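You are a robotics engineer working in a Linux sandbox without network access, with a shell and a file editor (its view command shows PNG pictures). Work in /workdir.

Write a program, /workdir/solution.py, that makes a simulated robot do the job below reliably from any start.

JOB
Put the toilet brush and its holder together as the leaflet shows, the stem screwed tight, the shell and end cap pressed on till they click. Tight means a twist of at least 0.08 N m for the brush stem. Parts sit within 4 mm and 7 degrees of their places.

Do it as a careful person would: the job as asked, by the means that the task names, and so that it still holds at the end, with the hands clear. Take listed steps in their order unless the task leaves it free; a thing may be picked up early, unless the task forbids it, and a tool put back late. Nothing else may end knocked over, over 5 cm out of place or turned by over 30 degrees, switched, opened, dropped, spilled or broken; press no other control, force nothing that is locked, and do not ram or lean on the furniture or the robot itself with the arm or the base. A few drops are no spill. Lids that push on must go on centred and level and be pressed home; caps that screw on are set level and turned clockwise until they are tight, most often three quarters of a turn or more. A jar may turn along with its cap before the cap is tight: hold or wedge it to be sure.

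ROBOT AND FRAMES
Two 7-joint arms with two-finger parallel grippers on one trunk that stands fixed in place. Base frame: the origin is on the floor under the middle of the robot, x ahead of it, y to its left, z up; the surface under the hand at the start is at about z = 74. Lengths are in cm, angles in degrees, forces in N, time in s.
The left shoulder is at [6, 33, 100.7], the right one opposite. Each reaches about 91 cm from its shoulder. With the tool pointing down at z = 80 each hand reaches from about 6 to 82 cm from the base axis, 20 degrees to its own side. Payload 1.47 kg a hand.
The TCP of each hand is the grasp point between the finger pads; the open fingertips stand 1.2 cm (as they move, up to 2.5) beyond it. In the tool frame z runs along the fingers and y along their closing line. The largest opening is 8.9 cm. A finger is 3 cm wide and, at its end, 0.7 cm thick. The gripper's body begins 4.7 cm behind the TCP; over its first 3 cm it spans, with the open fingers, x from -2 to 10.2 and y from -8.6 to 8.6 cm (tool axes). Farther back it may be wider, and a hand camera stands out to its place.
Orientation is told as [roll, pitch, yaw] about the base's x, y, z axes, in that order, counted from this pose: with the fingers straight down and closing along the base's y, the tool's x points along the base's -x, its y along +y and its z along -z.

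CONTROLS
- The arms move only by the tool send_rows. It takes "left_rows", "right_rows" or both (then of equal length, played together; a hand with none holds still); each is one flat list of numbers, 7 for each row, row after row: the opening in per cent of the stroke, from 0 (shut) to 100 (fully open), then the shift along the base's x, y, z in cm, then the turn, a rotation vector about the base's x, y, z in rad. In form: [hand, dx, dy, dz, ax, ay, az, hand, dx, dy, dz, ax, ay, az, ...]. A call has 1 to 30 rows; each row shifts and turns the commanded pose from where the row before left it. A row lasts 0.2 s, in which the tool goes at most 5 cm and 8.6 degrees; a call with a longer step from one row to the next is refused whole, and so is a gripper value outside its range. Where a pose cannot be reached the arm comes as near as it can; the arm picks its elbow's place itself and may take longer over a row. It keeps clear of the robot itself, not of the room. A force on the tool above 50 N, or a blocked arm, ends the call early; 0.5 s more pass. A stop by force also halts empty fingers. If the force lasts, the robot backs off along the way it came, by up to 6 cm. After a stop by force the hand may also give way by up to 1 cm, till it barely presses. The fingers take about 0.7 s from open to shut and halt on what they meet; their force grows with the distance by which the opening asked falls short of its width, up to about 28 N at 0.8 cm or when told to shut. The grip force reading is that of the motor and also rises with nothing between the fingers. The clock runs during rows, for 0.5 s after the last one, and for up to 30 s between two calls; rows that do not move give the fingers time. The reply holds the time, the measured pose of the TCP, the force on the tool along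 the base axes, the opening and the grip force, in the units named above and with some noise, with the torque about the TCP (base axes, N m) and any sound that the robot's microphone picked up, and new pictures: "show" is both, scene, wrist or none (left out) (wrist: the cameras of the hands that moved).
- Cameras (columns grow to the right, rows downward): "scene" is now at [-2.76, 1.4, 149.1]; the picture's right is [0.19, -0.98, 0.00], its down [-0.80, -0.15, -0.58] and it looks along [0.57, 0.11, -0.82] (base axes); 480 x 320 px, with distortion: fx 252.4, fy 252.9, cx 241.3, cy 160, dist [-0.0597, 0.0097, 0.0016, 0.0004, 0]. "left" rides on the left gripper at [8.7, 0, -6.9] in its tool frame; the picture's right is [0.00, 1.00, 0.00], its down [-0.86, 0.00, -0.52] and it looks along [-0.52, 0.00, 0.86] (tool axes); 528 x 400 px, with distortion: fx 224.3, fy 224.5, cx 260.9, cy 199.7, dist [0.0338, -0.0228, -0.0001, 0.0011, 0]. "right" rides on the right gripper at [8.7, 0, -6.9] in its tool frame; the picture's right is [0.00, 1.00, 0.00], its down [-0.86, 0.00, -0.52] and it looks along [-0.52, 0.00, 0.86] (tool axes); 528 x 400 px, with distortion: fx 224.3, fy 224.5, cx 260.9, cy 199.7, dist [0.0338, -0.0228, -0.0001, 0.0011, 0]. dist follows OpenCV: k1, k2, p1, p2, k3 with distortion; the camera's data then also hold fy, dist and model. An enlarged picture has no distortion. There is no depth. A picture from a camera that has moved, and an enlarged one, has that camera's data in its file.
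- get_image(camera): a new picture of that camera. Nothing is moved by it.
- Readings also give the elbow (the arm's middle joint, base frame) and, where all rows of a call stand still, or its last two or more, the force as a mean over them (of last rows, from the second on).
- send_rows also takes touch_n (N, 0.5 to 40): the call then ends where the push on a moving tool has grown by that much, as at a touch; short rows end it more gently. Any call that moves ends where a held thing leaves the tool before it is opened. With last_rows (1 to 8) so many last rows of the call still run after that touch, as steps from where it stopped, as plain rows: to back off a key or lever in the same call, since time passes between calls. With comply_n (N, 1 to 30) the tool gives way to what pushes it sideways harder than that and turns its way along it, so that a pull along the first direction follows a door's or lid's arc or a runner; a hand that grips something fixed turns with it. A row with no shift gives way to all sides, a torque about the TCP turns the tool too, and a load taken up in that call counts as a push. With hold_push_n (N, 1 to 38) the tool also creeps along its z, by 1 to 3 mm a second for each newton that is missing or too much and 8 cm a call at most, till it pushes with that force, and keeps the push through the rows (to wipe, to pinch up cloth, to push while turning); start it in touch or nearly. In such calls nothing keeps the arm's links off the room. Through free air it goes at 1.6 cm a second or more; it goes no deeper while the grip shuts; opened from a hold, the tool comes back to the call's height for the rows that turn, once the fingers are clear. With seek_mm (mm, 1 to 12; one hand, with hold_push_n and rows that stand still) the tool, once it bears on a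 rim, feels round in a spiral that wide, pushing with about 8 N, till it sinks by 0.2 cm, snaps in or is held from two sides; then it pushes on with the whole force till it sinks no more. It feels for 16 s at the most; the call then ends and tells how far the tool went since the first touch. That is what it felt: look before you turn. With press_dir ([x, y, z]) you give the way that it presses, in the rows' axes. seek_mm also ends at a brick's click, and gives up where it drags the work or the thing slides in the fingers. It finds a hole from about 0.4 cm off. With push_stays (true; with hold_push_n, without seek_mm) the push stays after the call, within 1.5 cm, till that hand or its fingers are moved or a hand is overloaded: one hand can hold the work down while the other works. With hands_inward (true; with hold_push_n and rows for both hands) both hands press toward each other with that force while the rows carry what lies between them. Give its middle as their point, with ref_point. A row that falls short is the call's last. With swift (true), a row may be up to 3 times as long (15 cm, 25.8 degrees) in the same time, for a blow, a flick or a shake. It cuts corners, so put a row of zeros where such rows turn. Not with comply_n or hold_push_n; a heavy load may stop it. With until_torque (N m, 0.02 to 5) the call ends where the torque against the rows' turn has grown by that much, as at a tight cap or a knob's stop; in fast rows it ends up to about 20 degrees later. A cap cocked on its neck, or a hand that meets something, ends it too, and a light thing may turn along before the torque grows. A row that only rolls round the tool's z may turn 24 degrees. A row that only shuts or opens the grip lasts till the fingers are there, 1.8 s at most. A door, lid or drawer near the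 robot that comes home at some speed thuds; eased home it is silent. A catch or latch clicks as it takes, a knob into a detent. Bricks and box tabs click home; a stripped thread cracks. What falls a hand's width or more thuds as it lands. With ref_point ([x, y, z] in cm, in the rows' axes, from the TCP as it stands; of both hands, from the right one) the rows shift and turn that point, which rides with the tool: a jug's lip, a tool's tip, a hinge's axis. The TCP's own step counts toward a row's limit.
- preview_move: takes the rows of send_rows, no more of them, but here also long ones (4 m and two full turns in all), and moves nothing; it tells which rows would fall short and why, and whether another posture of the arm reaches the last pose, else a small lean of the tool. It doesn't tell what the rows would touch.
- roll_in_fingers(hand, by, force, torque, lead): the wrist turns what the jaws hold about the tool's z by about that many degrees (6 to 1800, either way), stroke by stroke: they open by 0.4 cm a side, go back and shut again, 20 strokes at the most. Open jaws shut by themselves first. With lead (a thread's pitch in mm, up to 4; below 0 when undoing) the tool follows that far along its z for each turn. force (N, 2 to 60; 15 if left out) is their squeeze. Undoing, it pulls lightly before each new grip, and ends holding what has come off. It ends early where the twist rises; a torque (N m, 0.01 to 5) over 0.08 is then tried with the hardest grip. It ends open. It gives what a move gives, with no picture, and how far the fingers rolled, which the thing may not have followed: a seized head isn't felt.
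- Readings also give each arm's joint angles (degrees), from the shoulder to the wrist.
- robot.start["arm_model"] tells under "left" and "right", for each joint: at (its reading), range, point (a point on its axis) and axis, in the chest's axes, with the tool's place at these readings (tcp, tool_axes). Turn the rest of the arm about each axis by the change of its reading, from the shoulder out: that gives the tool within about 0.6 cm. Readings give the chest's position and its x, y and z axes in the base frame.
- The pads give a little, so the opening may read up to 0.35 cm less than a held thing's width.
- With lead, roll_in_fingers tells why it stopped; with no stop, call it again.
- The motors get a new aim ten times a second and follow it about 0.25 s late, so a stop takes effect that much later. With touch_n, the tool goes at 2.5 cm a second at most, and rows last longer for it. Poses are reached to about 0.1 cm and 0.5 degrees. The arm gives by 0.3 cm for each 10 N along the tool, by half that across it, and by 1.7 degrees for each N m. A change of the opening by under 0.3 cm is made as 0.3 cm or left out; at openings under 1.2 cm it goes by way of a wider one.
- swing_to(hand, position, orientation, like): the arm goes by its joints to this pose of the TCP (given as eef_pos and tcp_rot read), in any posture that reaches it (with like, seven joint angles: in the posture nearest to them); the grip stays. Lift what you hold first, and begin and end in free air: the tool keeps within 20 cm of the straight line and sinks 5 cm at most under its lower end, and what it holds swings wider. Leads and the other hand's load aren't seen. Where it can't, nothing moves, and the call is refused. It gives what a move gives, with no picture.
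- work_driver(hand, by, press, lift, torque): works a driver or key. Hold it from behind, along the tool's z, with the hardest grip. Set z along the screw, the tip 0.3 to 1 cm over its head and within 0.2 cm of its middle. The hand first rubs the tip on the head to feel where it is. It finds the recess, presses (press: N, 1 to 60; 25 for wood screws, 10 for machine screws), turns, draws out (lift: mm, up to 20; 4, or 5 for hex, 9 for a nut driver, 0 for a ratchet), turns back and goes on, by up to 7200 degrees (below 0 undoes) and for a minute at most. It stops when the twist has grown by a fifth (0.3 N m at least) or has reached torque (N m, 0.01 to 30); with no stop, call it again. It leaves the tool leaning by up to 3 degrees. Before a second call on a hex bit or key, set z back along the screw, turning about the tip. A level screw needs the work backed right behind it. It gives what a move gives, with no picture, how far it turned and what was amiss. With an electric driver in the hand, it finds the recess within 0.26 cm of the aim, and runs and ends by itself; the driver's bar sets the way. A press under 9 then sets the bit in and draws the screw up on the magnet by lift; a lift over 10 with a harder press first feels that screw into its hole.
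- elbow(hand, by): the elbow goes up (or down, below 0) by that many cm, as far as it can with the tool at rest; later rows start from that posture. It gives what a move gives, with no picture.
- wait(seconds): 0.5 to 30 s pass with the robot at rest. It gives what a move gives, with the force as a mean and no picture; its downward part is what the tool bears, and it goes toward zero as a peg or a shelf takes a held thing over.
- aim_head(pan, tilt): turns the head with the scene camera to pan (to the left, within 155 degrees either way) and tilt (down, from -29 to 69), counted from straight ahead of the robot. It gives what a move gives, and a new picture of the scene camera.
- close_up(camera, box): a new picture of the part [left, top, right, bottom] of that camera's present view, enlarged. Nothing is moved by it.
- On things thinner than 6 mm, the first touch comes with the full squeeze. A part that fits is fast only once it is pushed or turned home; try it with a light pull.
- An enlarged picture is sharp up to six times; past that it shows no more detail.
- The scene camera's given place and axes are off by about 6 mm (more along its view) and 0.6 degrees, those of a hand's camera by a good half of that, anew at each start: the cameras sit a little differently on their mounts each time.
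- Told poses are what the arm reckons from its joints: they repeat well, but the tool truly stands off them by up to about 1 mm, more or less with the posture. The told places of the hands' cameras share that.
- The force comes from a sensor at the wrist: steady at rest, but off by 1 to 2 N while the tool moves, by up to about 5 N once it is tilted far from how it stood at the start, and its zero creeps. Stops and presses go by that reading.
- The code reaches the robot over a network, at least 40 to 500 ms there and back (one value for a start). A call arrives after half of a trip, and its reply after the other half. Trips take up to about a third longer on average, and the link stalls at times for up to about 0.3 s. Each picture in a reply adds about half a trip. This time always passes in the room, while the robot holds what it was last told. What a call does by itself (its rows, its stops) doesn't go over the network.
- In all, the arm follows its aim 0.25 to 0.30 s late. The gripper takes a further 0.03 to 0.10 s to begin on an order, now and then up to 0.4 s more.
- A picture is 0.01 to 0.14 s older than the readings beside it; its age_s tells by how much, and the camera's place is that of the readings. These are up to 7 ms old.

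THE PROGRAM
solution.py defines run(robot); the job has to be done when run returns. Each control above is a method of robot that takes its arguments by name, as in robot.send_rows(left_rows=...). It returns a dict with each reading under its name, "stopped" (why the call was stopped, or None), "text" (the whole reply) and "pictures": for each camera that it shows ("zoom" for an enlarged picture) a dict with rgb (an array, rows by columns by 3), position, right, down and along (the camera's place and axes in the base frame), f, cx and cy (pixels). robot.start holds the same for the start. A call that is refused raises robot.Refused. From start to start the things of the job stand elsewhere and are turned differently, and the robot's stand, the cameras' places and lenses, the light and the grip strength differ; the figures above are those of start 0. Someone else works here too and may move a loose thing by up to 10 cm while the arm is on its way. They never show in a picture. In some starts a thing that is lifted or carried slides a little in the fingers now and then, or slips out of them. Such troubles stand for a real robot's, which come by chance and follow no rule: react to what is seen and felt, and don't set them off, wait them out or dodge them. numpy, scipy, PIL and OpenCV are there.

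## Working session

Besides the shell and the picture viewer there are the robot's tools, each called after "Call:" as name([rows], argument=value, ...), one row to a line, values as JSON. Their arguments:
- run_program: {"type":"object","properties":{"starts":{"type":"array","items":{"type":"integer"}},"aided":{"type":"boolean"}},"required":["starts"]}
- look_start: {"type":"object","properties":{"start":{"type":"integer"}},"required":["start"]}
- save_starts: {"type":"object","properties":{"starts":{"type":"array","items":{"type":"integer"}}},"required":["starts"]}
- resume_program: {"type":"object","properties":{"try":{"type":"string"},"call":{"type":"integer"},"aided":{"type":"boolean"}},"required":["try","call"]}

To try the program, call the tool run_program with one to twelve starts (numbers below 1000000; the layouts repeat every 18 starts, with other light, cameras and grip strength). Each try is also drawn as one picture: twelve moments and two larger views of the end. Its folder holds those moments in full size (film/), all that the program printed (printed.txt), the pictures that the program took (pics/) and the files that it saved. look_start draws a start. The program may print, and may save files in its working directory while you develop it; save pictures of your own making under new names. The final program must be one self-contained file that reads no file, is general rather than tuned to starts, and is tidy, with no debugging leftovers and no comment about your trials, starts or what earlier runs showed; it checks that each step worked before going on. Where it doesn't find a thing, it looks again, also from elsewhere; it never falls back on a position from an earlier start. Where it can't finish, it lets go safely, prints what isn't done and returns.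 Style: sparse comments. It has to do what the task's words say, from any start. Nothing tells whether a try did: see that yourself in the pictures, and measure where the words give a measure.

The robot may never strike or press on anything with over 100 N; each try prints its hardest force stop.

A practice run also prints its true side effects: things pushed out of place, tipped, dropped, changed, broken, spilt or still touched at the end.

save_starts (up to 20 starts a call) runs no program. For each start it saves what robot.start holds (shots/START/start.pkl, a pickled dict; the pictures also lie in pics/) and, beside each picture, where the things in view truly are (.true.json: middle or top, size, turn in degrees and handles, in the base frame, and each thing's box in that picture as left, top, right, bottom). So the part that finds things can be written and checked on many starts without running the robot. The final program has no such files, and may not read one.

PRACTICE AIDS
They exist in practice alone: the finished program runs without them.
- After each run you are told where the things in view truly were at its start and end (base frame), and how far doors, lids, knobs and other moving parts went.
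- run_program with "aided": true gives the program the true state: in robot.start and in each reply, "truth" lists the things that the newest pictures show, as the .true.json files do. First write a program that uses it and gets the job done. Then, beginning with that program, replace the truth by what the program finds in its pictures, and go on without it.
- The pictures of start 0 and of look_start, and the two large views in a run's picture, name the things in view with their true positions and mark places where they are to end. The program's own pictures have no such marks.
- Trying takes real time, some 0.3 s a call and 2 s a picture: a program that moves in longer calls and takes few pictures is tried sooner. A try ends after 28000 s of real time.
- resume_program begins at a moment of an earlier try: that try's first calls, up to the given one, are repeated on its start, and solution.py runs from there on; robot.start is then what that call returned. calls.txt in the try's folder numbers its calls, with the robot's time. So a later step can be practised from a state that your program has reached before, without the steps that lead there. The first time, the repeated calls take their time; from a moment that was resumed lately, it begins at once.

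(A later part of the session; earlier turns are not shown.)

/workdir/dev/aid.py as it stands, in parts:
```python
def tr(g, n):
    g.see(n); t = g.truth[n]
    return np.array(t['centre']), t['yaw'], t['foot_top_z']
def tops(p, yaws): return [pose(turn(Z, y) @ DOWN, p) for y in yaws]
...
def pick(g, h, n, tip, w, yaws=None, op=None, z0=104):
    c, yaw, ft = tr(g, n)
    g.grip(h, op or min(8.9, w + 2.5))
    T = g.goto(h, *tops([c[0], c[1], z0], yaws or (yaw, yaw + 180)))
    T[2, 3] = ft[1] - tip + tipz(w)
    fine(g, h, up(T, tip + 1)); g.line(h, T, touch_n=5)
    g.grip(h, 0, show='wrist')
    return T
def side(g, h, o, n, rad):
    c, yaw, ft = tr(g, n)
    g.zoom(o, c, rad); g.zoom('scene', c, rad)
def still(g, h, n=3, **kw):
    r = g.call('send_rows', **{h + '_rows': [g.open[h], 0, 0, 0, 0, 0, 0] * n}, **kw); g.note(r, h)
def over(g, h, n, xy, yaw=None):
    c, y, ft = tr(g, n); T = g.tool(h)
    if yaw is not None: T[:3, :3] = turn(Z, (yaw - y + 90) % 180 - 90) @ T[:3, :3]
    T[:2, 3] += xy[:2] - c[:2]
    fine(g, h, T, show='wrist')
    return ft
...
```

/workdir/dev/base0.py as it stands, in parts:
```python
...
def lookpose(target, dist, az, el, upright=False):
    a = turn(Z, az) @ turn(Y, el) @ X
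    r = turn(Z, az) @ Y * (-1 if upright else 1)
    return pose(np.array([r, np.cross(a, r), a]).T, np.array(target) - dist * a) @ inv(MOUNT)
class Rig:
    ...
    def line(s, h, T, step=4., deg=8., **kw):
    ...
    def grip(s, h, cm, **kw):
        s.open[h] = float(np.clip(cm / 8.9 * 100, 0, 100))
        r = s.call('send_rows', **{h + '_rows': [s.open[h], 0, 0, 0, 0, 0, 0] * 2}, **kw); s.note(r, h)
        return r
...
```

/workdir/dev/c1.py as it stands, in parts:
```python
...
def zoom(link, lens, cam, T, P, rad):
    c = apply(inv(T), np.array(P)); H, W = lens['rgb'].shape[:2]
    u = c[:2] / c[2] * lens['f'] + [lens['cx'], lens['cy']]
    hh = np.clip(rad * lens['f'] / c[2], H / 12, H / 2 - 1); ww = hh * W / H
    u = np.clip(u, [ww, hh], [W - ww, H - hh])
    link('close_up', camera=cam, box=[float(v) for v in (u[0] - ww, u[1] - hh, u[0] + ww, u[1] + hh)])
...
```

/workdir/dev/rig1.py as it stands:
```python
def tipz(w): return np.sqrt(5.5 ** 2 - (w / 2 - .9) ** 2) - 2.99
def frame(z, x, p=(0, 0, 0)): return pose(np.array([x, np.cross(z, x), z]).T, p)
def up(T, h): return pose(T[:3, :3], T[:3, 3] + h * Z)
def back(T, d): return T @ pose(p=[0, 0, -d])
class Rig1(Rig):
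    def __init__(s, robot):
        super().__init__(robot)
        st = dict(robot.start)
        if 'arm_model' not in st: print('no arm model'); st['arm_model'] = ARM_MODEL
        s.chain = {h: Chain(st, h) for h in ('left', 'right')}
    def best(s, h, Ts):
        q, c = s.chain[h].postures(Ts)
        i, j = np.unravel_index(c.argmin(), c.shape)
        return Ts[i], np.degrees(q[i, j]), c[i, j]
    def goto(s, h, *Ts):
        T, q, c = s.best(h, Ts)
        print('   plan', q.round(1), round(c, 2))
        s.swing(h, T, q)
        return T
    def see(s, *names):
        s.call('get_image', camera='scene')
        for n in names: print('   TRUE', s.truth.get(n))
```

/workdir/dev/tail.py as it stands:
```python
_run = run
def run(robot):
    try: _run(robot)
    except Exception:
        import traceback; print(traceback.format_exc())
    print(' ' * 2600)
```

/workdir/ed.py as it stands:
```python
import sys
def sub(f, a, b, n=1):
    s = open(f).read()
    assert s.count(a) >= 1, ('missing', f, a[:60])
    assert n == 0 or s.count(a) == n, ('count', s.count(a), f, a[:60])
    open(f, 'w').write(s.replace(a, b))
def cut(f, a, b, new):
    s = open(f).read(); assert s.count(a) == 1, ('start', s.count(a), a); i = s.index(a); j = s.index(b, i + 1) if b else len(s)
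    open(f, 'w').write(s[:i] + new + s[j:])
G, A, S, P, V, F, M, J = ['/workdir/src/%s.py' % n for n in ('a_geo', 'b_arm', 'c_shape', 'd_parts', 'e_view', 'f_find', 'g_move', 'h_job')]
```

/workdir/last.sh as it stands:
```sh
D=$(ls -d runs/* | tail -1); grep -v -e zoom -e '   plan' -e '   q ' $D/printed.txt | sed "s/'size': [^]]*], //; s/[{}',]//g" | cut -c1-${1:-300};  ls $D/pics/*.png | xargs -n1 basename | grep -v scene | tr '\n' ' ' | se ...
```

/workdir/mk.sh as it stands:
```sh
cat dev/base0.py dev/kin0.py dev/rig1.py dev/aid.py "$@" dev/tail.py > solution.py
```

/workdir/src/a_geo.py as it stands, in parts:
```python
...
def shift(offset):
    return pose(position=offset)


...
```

View /workdir/pics/m1.png

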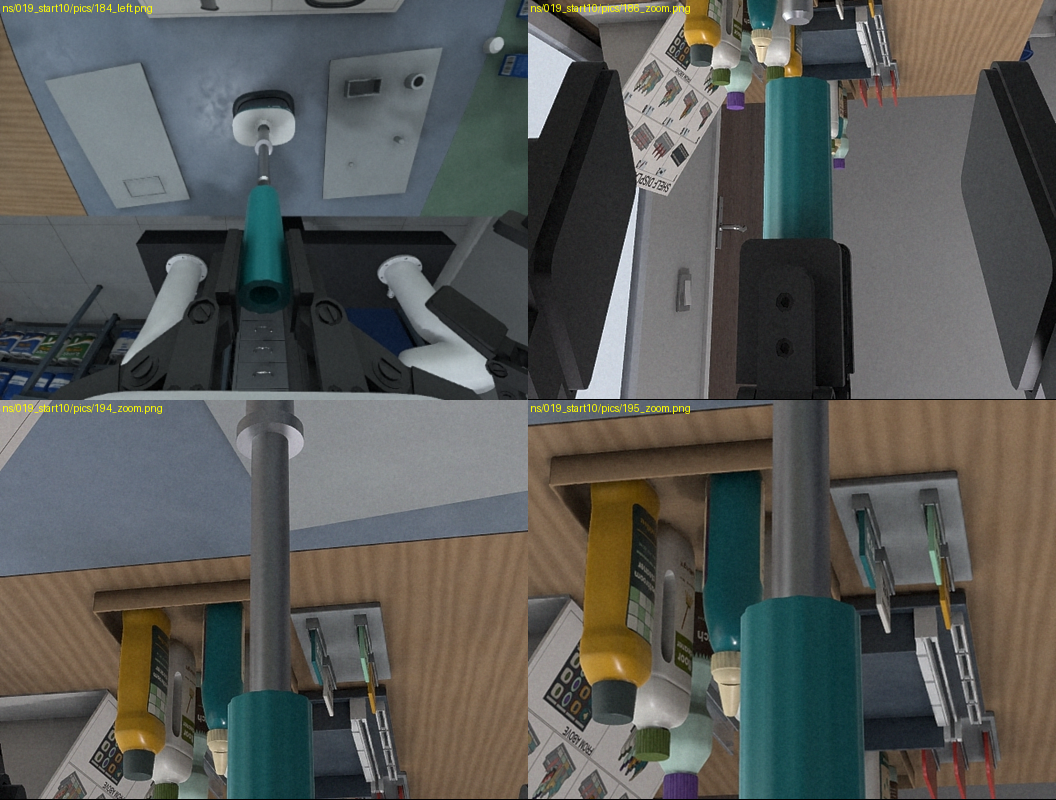

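```bash
cd /workdir && cat > dev/x11.py <<'E'
def run(robot):
    g = Rig1(robot); L, R = 'left', 'right'
    f = np.array([52.3, 9.0, 0])
    for n in (8, 12, 16, 20, 25):
        still(g, L, 6, hold_push_n=n); g.see('handle grip', 'brush stem')
    g.zoom(R, [f[0], f[1], 103], 6)
    g.grip(L, 5); g.line(L, *tops([f[0], f[1], 118], (180,))); g.zoom(R, [f[0], f[1], 103], 6); g.zoom(R, [f[0], f[1], 106], 2)
    g.line(L, *tops([52, 30, 118], (180,))); g.goto(L, lookpose([f[0], f[1], 104], 28, -90, 25))
    print('=== cap')
    T = pick(g, R, 'end cap', 1.5, 2.5, yaws=(-90,), z0=100)
    g.shift(R, [0, 0, 30])
    g.line(R, *tops([48, -10, 111], (0,))); g.line(R, *tops([f[0], f[1], 110.5], (0,))); ft = over(g, R, 'end cap', tr(g, 'handle grip')[0]); side(g, R, L, 'end cap', 4)
    g.shift(R, [0, 0, -4], touch_n=4, step=.15); g.see('end cap')
    for n in (8, 15, 22, 30):
        still(g, R, 4, hold_push_n=n); g.see('end cap'); g.zoom(L, [f[0], f[1], 106], 3)
    g.grip(R, 5); g.shift(R, [0, 0, 3]); g.zoom(L, [f[0], f[1], 105], 4); g.see('end cap', 'handle grip', 'brush stem')
E
bash mk.sh dev/x11.py
```

```text
(no output)
```

Call:
resume_program(try="019_start10", call=162, aided=true)

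```text
start 10: the program ran to its end; ended at 364 s after 54 calls; force stops 0; side effects: brush grip is still touched; picture: runs/020_start10/film.png
truly, at the start (base frame, cm): holder foot middle [52.3, 9.0, 74.9], turned -85.0 degrees; drip cup middle [46.7, 36.5, 79.6], turned 100.0 degrees; brush head middle [38.9, 13.9, 80.9], turned -16.0 degrees; splash guard middle [33.5, 24.2, 75.6], turned -91.0 degrees; handle grip middle [63.7, 4.9, 78.2], turned -174.0 degrees; holder shell middle [55.9, 43.8, 77.7], turned -143.0 degrees; brush stem middle [58.0, -19.1, 83.0], turned -85.0 degrees; end cap middle [63.9, -32.2, 75.0], turned -165.0 degrees; brush parts board middle [47.6, -14.6, 75.6], turned -85.0 degrees; holder parts board middle [45.1, 39.7, 74.5], turned -82.0 degrees; cistern block box middle [61.0, -38.5, 78.1], turned -86.0 degrees; cistern block box middle [70.0, -38.0, 78.1], turned -96.0 degrees; brush leaflet middle [77.8, 7.8, 87.3], turned -89.0 degrees
truly, at the end (base frame, cm): holder foot middle [52.3, 9.0, 74.9], turned -85.0 degrees; drip cup middle [52.9, 9.3, 82.1], turned 94.0 degrees; brush head middle [53.2, 9.6, 84.6], turned 94.0 degrees; splash guard middle [53.4, 9.8, 87.5], turned -86.0 degrees; handle grip middle [55.9, 11.7, 107.9], turned -174.0 degrees; holder shell middle [52.7, 9.3, 80.5], turned 96.0 degrees; brush stem middle [54.9, 10.8, 98.5], turned -86.0 degrees; end cap middle [40.8, 11.5, 75.2], turned -38.0 degrees; brush leaflet middle [77.8, 7.8, 87.3], turned -89.0 degrees; brush parts board middle [47.6, -14.6, 75.6], turned -85.0 degrees; holder parts board middle [45.1, 39.7, 74.5], turned -82.0 degrees
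truly, parts that move: yellow display tray left inner wall turns from 90 (shut) to 0 (open) degrees: 0 at the start, 0 to 0 on the way, 0 at the end; yellow display tray left front ear turns from 90 (shut) to 0 (open) degrees: 0 at the start, 0 to 0 on the way, 0 at the end; yellow display tray left wall top turns from 90 (shut) to 0 (open) degrees: 0 at the start, 0 to 0 on the way, 0 at the end; yellow display tray left outer wall turns from 90 (shut) to 0 (open) degrees: 0 at the start, 0 to 0 on the way, 0 at the end; yellow display tray left back ear turns from 90 (shut) to 0 (open) degrees: 0 at the start, 0 to 0 on the way, 0 at the end
```

```bash
cd /workdir && bash last.sh 200
```

```text
3 t 304.1 left [52.3 8.98 114.12] [0.0 0.3 179.8] F [-0.6 -0.3 7.5] [0.04 -0.1 0.01] op 2.32 28.1 
   TRUE name: handle grip centre: [52.4 9.0 110.4] yaw: -174.0 tilt: 0 foot_top_z: [106.2 114.7]
   TRUE name: brush stem centre: [52.3 9.0 98.4] yaw: -87.0 tilt: 0 foot_top_z: [90.1 106.6]
5 t 306.3 left [52.26 8.91 113.92] [0.1 0.5 179.8] F [-0.7 -0.5 11.1] [0.1 -0.11 0.0] op 2.32 27.8 
   TRUE name: handle grip centre: [52.3 8.9 110.3] yaw: -174.0 tilt: 1 foot_top_z: [106.0 114.5]
   TRUE name: brush stem centre: [52.3 8.9 98.4] yaw: -87.0 tilt: 0 foot_top_z: [90.1 106.6]
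7 t 308.5 left [52.29 8.92 113.74] [0.2 0.8 179.8] F [-0.7 -0.7 14.8] [0.11 -0.13 0.01] op 2.32 28.4 
   TRUE name: handle grip centre: [52.4 9.0 110.1] yaw: -174.0 tilt: 1 foot_top_z: [105.8 114.3]
   TRUE name: brush stem centre: [52.4 9.0 98.3] yaw: -87.0 tilt: 0 foot_top_z: [90.1 106.6]
9 t 310.7 left [52.31 8.88 113.05] [0.2 0.8 179.8] F [-0.8 -0.1 15.0] [0.07 -0.16 0.01] op 2.32 27.6 
   TRUE name: handle grip centre: [52.4 8.9 109.4] yaw: -174.0 tilt: 1 foot_top_z: [105.1 113.7]
   TRUE name: brush stem centre: [52.4 8.9 98.3] yaw: -87.0 tilt: 0 foot_top_z: [90.1 106.6]
11 t 312.9 left [52.34 8.91 111.5] [0.2 0.7 179.8] F [-0.8 -0.4 15.1] [0.06 -0.12 0.0] op 2.32 27.7 
   TRUE name: handle grip centre: [52.4 9.0 107.8] yaw: -174.0 tilt: 1 foot_top_z: [103.5 112.1]
   TRUE name: brush stem centre: [52.4 9.0 98.3] yaw: -87.0 tilt: 0 foot_top_z: [90.1 106.6]
14 t 315.5 left [52.32 8.92 111.54] [0.2 0.7 179.8] F [-0.6 -0.3 0.4] [0.04 -0.1 0.01] op 5.04 0.1 
15 t 316.6 left [52.26 9.08 116.84] [-0.3 -0.7 -179.7] F [-0.6 -0.5 -0.1] [0.08 -0.09 0.0] op 5.04 0.0 
18 t 319.2 left [52.02 30.05 118.05] [0.3 0.0 179.7] F [-0.7 -0.4 0.2] [0.06 -0.11 0.02] op 5.04 0.2 
19 t 321.7 left [52.3 23.3 114.91] [0.0 -33.5 -89.9] F [-1.2 -0.4 -0.1] [0.04 -0.16 0.11] op 5.04 0.1 
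=== cap
   TRUE name: end cap centre: [63.9 -32.2 75.0] yaw: -165.0 tilt: 0 foot_top_z: [74.0 76.0]
21 t 323.3 right [49.8 -5.11 114.92] [-0.2 -33.8 80.0] F [0.1 0.0 0.0] [0.01 0.02 0.03] op 5.0 0.0 
22 t 328.2 right [63.89 -32.2 100.03] [0.0 0.1 -90.0] F [-0.2 0.2 -0.3] [-0.03 -0.02 0.01] op 5.0 0.0 
23 t 330.1 right [63.95 -32.21 79.57] [0.0 0.1 -90.1] F [0.0 0.2 -0.1] [-0.03 0.0 0.0] op 5.0 0.0 
24 t 331.1 right [63.85 -32.22 79.41] [0.0 0.1 -90.1] F [-0.3 0.1 -0.3] [-0.01 -0.05 0.01] op 5.0 0.0 
25 t 332.8 right [63.89 -32.16 76.95] [0.0 -0.4 -89.7] F [-0.1 0.5 -0.1] [-0.07 -0.02 0.02] op 5.0 0.0 
26 t 334.1 right [63.9 -32.16 76.98] [0.0 -0.4 -89.7] F [-0.2 0.3 -0.1] [-0.04 -0.03 0.01] op 2.48 27.8 
27 t 336.6 right [63.83 -32.17 106.88] [-0.1 -0.4 -89.7] F [0.0 0.2 -0.7] [-0.03 0.0 0.02] op 2.48 28.4 
28 t 339.7 right [47.99 -9.96 111.02] [0.3 0.1 -0.3] F [0.1 0.1 -0.4] [-0.01 0.0 0.01] op 2.48 28.1 
29 t 342.2 right [52.31 8.92 110.52] [-0.1 0.0 0.0] F [-0.1 -0.1 -0.3] [-0.02 -0.02 0.01] op 2.48 27.7 
   TRUE name: handle grip centre: [53.6 12.4 108.0] yaw: -174.0 tilt: 7 foot_top_z: [103.6 112.4]
   TRUE name: end cap centre: [52.3 8.9 108.6] yaw: -75.0 tilt: 0 foot_top_z: [107.6 109.6]
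32 t 343.7 right [52.32 8.92 110.55] [-0.1 -0.1 0.0] F [0.0 -0.1 -0.3] [-0.02 -0.01 0.0] op 2.48 28.1 right hand out of reach approached as far as the arm can: row 1 (row 1: the arm is stretched; shor
33 t 344.7 right [52.3 9.01 110.46] [-0.1 -0.1 0.0] F [-0.1 -0.2 -0.1] [-0.01 -0.01 0.01] op 2.48 27.5 right hand out of reach approached as far as the arm can: row 1 (row 1: the arm is stretched; sho
   TRUE name: end cap centre: [52.3 9.0 108.5] yaw: -75.0 tilt: 0 foot_top_z: [107.5 109.5]
37 t 351.7 right [52.31 9.04 106.4] [-0.1 -0.1 0.0] F [-0.2 0.0 -0.4] [-0.01 0.01 0.02] op 2.48 27.7 
   TRUE name: end cap centre: [52.3 9.1 104.4] yaw: -75.0 tilt: 0 foot_top_z: [103.4 105.5]
39 t 353.5 right [52.28 9.01 105.07] [-0.1 -0.1 0.0] F [-0.3 0.2 -0.4] [-0.03 -0.03 0.02] op 2.48 27.8 
   TRUE name: end cap centre: [52.3 9.0 103.1] yaw: -75.0 tilt: 0 foot_top_z: [102.1 104.1]
42 t 355.7 right [52.3 8.96 102.63] [-0.1 -0.1 0.0] F [-0.3 0.0 -0.4] [-0.01 -0.02 0.02] op 2.48 27.8 
   TRUE name: end cap centre: [52.3 9.0 100.7] yaw: -75.0 tilt: 0 foot_top_z: [99.7 101.7]
45 t 357.8 right [52.28 9.0 100.2] [-0.1 -0.1 0.0] F [-0.2 -0.1 -0.2] [0.01 -0.02 0.01] op 2.48 28.1 
   TRUE name: end cap centre: [52.3 9.0 98.2] yaw: -75.0 tilt: 0 foot_top_z: [97.2 99.2]
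48 t 359.9 right [52.6 9.21 99.81] [1.4 -1.8 -0.1] F [-0.5 -1.9 20.7] [0.32 -0.29 0.0] op 2.48 27.4 
   TRUE name: end cap centre: [52.7 9.3 97.8] yaw: -75.0 tilt: 2 foot_top_z: [96.8 98.9]
51 t 362.3 right [52.61 9.19 99.77] [1.4 -1.8 -0.2] F [-0.2 0.1 -0.3] [-0.02 -0.03 0.01] op 4.96 0.0 heard: thud
52 t 363.3 right [52.27 8.97 100.88] [-0.2 0.0 -0.1] F [-0.2 0.1 -0.3] [-0.03 -0.01 0.01] op 4.96 0.1 
   TRUE name: end cap centre: [40.7 11.6 75.2] yaw: -38.0 tilt: 90 foot_top_z: [73.7 76.8]
   TRUE name: handle grip centre: [55.9 11.7 107.9] yaw: -174.0 tilt: 8 foot_top_z: [103.5 112.3]
   TRUE name: brush stem centre: [54.9 10.8 98.5] yaw: -86.0 tilt: 8 foot_top_z: [90.1 106.9]
                                                                                                                                                                                                        
195_left 196_right 207_zoom 210_zoom 211_zoom 220_right 228_right 230_zoom 231_zoom 236_zoom 239_zoom 242_zoom 245_zoom 248_zoom 
```

```bash
cd /workdir && python - <<'E'
from ed import *
sub('dev/x11.py', """    for n in (8, 12, 16, 20, 25):
        still(g, L, 6, hold_push_n=n); g.see('handle grip', 'brush stem')
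""", """    for n in (25, 25):
        still(g, L, 25, hold_push_n=n); g.see('handle grip', 'brush stem')
""")
E
bash mk.sh dev/x11.py
```

```text
(no output)
```

Call:
resume_program(try="019_start10", call=162, aided=true)

```text
start 10: the program ran to its end; ended at 362 s after 48 calls; force stops 0; side effects: none; picture: runs/021_start10/film.png
truly, at the start (base frame, cm): holder foot middle [52.3, 9.0, 74.9], turned -85.0 degrees; drip cup middle [46.7, 36.5, 79.6], turned 100.0 degrees; brush head middle [38.9, 13.9, 80.9], turned -16.0 degrees; splash guard middle [33.5, 24.2, 75.6], turned -91.0 degrees; handle grip middle [63.7, 4.9, 78.2], turned -174.0 degrees; holder shell middle [55.9, 43.8, 77.7], turned -143.0 degrees; brush stem middle [58.0, -19.1, 83.0], turned -85.0 degrees; end cap middle [63.9, -32.2, 75.0], turned -165.0 degrees; brush parts board middle [47.6, -14.6, 75.6], turned -85.0 degrees; holder parts board middle [45.1, 39.7, 74.5], turned -82.0 degrees; cistern block box middle [61.0, -38.5, 78.1], turned -86.0 degrees; cistern block box middle [70.0, -38.0, 78.1], turned -96.0 degrees; brush leaflet middle [77.8, 7.8, 87.3], turned -89.0 degrees
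truly, at the end (base frame, cm): holder foot middle [52.3, 9.0, 74.9], turned -85.0 degrees; drip cup middle [52.4, 8.9, 81.7], turned 93.0 degrees; brush head middle [52.3, 9.0, 84.2], turned 92.0 degrees; splash guard middle [52.3, 8.9, 87.0], turned -87.0 degrees; handle grip middle [52.3, 9.0, 101.3], turned -175.0 degrees; holder shell middle [52.3, 9.0, 80.1], turned 95.0 degrees; brush stem middle [52.3, 9.0, 98.3], turned -87.0 degrees; end cap middle [52.3, 9.0, 106.6], turned -74.0 degrees; brush leaflet middle [77.8, 7.8, 87.3], turned -89.0 degrees; brush parts board middle [47.6, -14.6, 75.6], turned -85.0 degrees; holder parts board middle [45.1, 39.7, 74.5], turned -82.0 degrees
truly, parts that move: yellow display tray left inner wall turns from 90 (shut) to 0 (open) degrees: 0 at the start, 0 to 0 on the way, 0 at the end; yellow display tray left wall top turns from 90 (shut) to 0 (open) degrees: 0 at the start, 0 to 0 on the way, 0 at the end; yellow display tray left outer wall turns from 90 (shut) to 0 (open) degrees: 0 at the start, 0 to 0 on the way, 0 at the end; yellow display tray left front ear turns from 90 (shut) to 0 (open) degrees: 0 at the start, 0 to 0 on the way, 0 at the end; yellow display tray left back ear turns from 90 (shut) to 0 (open) degrees: 0 at the start, 0 to 0 on the way, 0 at the end
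```

```bash
cd /workdir && bash last.sh 200
```

```text
3 t 307.9 left [52.35 8.9 108.3] [0.1 0.8 179.8] F [-0.5 -0.3 15.1] [0.09 -0.07 0.02] op 2.32 28.1 
   TRUE name: handle grip centre: [52.4 8.9 104.6] yaw: -174.0 tilt: 1 foot_top_z: [100.3 108.9]
   TRUE name: brush stem centre: [52.4 8.9 98.3] yaw: -87.0 tilt: 0 foot_top_z: [90.1 106.6]
5 t 314.0 left [52.57 8.85 104.88] [0.3 1.4 179.9] F [-0.8 0.0 24.6] [0.16 -0.14 0.03] op 2.32 28.4 heard: snap
   TRUE name: handle grip centre: [52.6 8.9 101.2] yaw: -176.0 tilt: 0 foot_top_z: [97.0 105.5]
   TRUE name: brush stem centre: [52.6 8.9 98.2] yaw: -88.0 tilt: 1 foot_top_z: [90.0 106.5]
8 t 316.3 left [52.62 8.88 104.84] [0.2 1.3 179.9] F [-0.8 -0.4 0.3] [0.05 -0.11 0.01] op 5.04 0.0 
9 t 317.9 left [51.89 9.14 116.36] [-0.2 -1.4 -179.7] F [-1.3 -0.7 0.1] [0.09 -0.18 0.01] op 5.04 0.1 
12 t 320.4 left [52.08 29.98 117.97] [0.0 -0.1 179.8] F [-0.6 -0.3 -0.1] [0.03 -0.09 0.0] op 5.04 0.0 
13 t 323.0 left [52.32 23.33 114.88] [-0.2 -33.9 -89.8] F [-1.1 -0.4 -0.1] [0.03 -0.13 0.1] op 5.04 0.0 
=== cap
   TRUE name: end cap centre: [63.9 -32.2 75.0] yaw: -165.0 tilt: 0 foot_top_z: [74.0 76.0]
15 t 324.6 right [49.8 -5.11 114.92] [-0.2 -33.8 80.0] F [0.2 0.0 0.1] [-0.01 0.04 0.04] op 5.0 0.0 
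16 t 329.5 right [63.93 -32.21 99.98] [0.2 0.2 -90.3] F [-0.2 0.4 -0.3] [-0.05 -0.03 0.02] op 5.0 0.0 
17 t 331.5 right [63.92 -32.23 79.62] [-0.1 -0.2 -89.8] F [-0.2 0.2 0.2] [-0.04 -0.04 0.01] op 5.0 0.0 
18 t 332.4 right [63.8 -32.12 79.42] [-0.2 -0.3 -89.8] F [-0.1 0.3 -0.2] [-0.04 -0.02 0.01] op 5.0 0.2 
19 t 334.1 right [63.9 -32.24 77.03] [0.2 0.3 -90.3] F [-0.1 0.2 -0.4] [-0.03 -0.02 0.01] op 5.0 0.0 
20 t 335.5 right [63.88 -32.24 77.01] [0.2 0.3 -90.3] F [-0.1 0.3 -0.3] [-0.04 -0.01 0.01] op 2.48 28.1 
21 t 338.1 right [63.9 -32.25 107.05] [0.3 0.3 -90.2] F [0.0 0.3 0.0] [-0.05 0.0 0.01] op 2.48 28.1 
22 t 341.2 right [48.06 -10.06 111.0] [-0.3 -0.2 0.1] F [-0.2 0.0 -0.1] [0.0 -0.02 0.01] op 2.48 28.3 
23 t 343.3 right [52.31 9.04 110.36] [-0.1 0.1 0.0] F [-0.1 0.3 -0.6] [-0.03 -0.02 0.01] op 2.48 27.9 
   TRUE name: handle grip centre: [52.3 9.0 101.3] yaw: -176.0 tilt: 1 foot_top_z: [97.0 105.5]
   TRUE name: end cap centre: [52.3 9.0 108.5] yaw: -74.0 tilt: 0 foot_top_z: [107.5 109.5]
26 t 344.8 right [52.33 9.0 110.49] [0.0 0.1 0.0] F [0.0 0.1 -0.3] [-0.01 0.0 0.01] op 2.48 27.8 
27 t 345.7 right [52.33 9.01 110.34] [-0.1 0.1 0.0] F [0.0 0.1 -0.3] [-0.01 0.0 0.01] op 2.48 27.6 
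   TRUE name: end cap centre: [52.3 9.0 108.3] yaw: -74.0 tilt: 0 foot_top_z: [107.3 109.3]
31 t 350.0 right [52.25 9.02 108.67] [0.0 0.1 0.0] F [-0.2 0.0 0.5] [0.0 -0.04 0.01] op 2.48 27.8 stopped in row 13 (right hand): the force on the tool changed by as much as was asked; the commanded p
   TRUE name: end cap centre: [52.2 9.1 106.7] yaw: -74.0 tilt: 0 foot_top_z: [105.7 107.7]
33 t 351.9 right [52.32 9.02 108.66] [0.3 -0.3 -0.1] F [-0.1 0.0 8.6] [-0.02 0.02 0.01] op 2.48 27.3 
   TRUE name: end cap centre: [52.3 9.0 106.6] yaw: -74.0 tilt: 1 foot_top_z: [105.6 107.7]
36 t 353.9 right [52.27 8.98 108.57] [0.4 -0.4 -0.1] F [-0.2 -0.3 14.2] [-0.1 0.06 0.01] op 2.48 27.2 heard: snap
   TRUE name: end cap centre: [52.3 9.0 106.5] yaw: -74.0 tilt: 0 foot_top_z: [105.5 107.5]
39 t 356.2 right [52.26 9.0 108.54] [0.8 -0.8 -0.1] F [-0.1 -0.3 20.6] [-0.1 0.02 0.01] op 2.48 28.4 
   TRUE name: end cap centre: [52.2 9.0 106.5] yaw: -74.0 tilt: 0 foot_top_z: [105.5 107.5]
42 t 358.3 right [52.33 9.04 107.98] [0.8 -1.1 -0.2] F [0.1 -0.7 24.7] [-0.15 -0.04 -0.02] op 2.44 27.7 
   TRUE name: end cap centre: [52.3 9.1 106.5] yaw: -74.0 tilt: 0 foot_top_z: [105.5 107.5]
45 t 360.6 right [52.32 9.01 107.92] [0.8 -1.1 -0.2] F [0.1 0.3 -0.3] [-0.04 0.01 0.01] op 5.04 0.0 
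46 t 361.6 right [52.25 9.03 108.94] [0.1 0.1 -0.2] F [0.0 0.0 -0.7] [0.0 -0.01 0.01] op 5.04 0.0 
   TRUE name: end cap centre: [52.3 9.0 106.6] yaw: -74.0 tilt: 0 foot_top_z: [105.6 107.6]
   TRUE name: handle grip centre: [52.3 9.0 101.3] yaw: -175.0 tilt: 1 foot_top_z: [97.0 105.5]
   TRUE name: brush stem centre: [52.3 9.0 98.3] yaw: -87.0 tilt: 0 foot_top_z: [90.0 106.5]
                                                                                                                                                                                                        
196_left 197_right 202_zoom 205_zoom 206_zoom 215_right 223_right 225_zoom 226_zoom 231_zoom 234_zoom 237_zoom 240_zoom 243_zoom 
```

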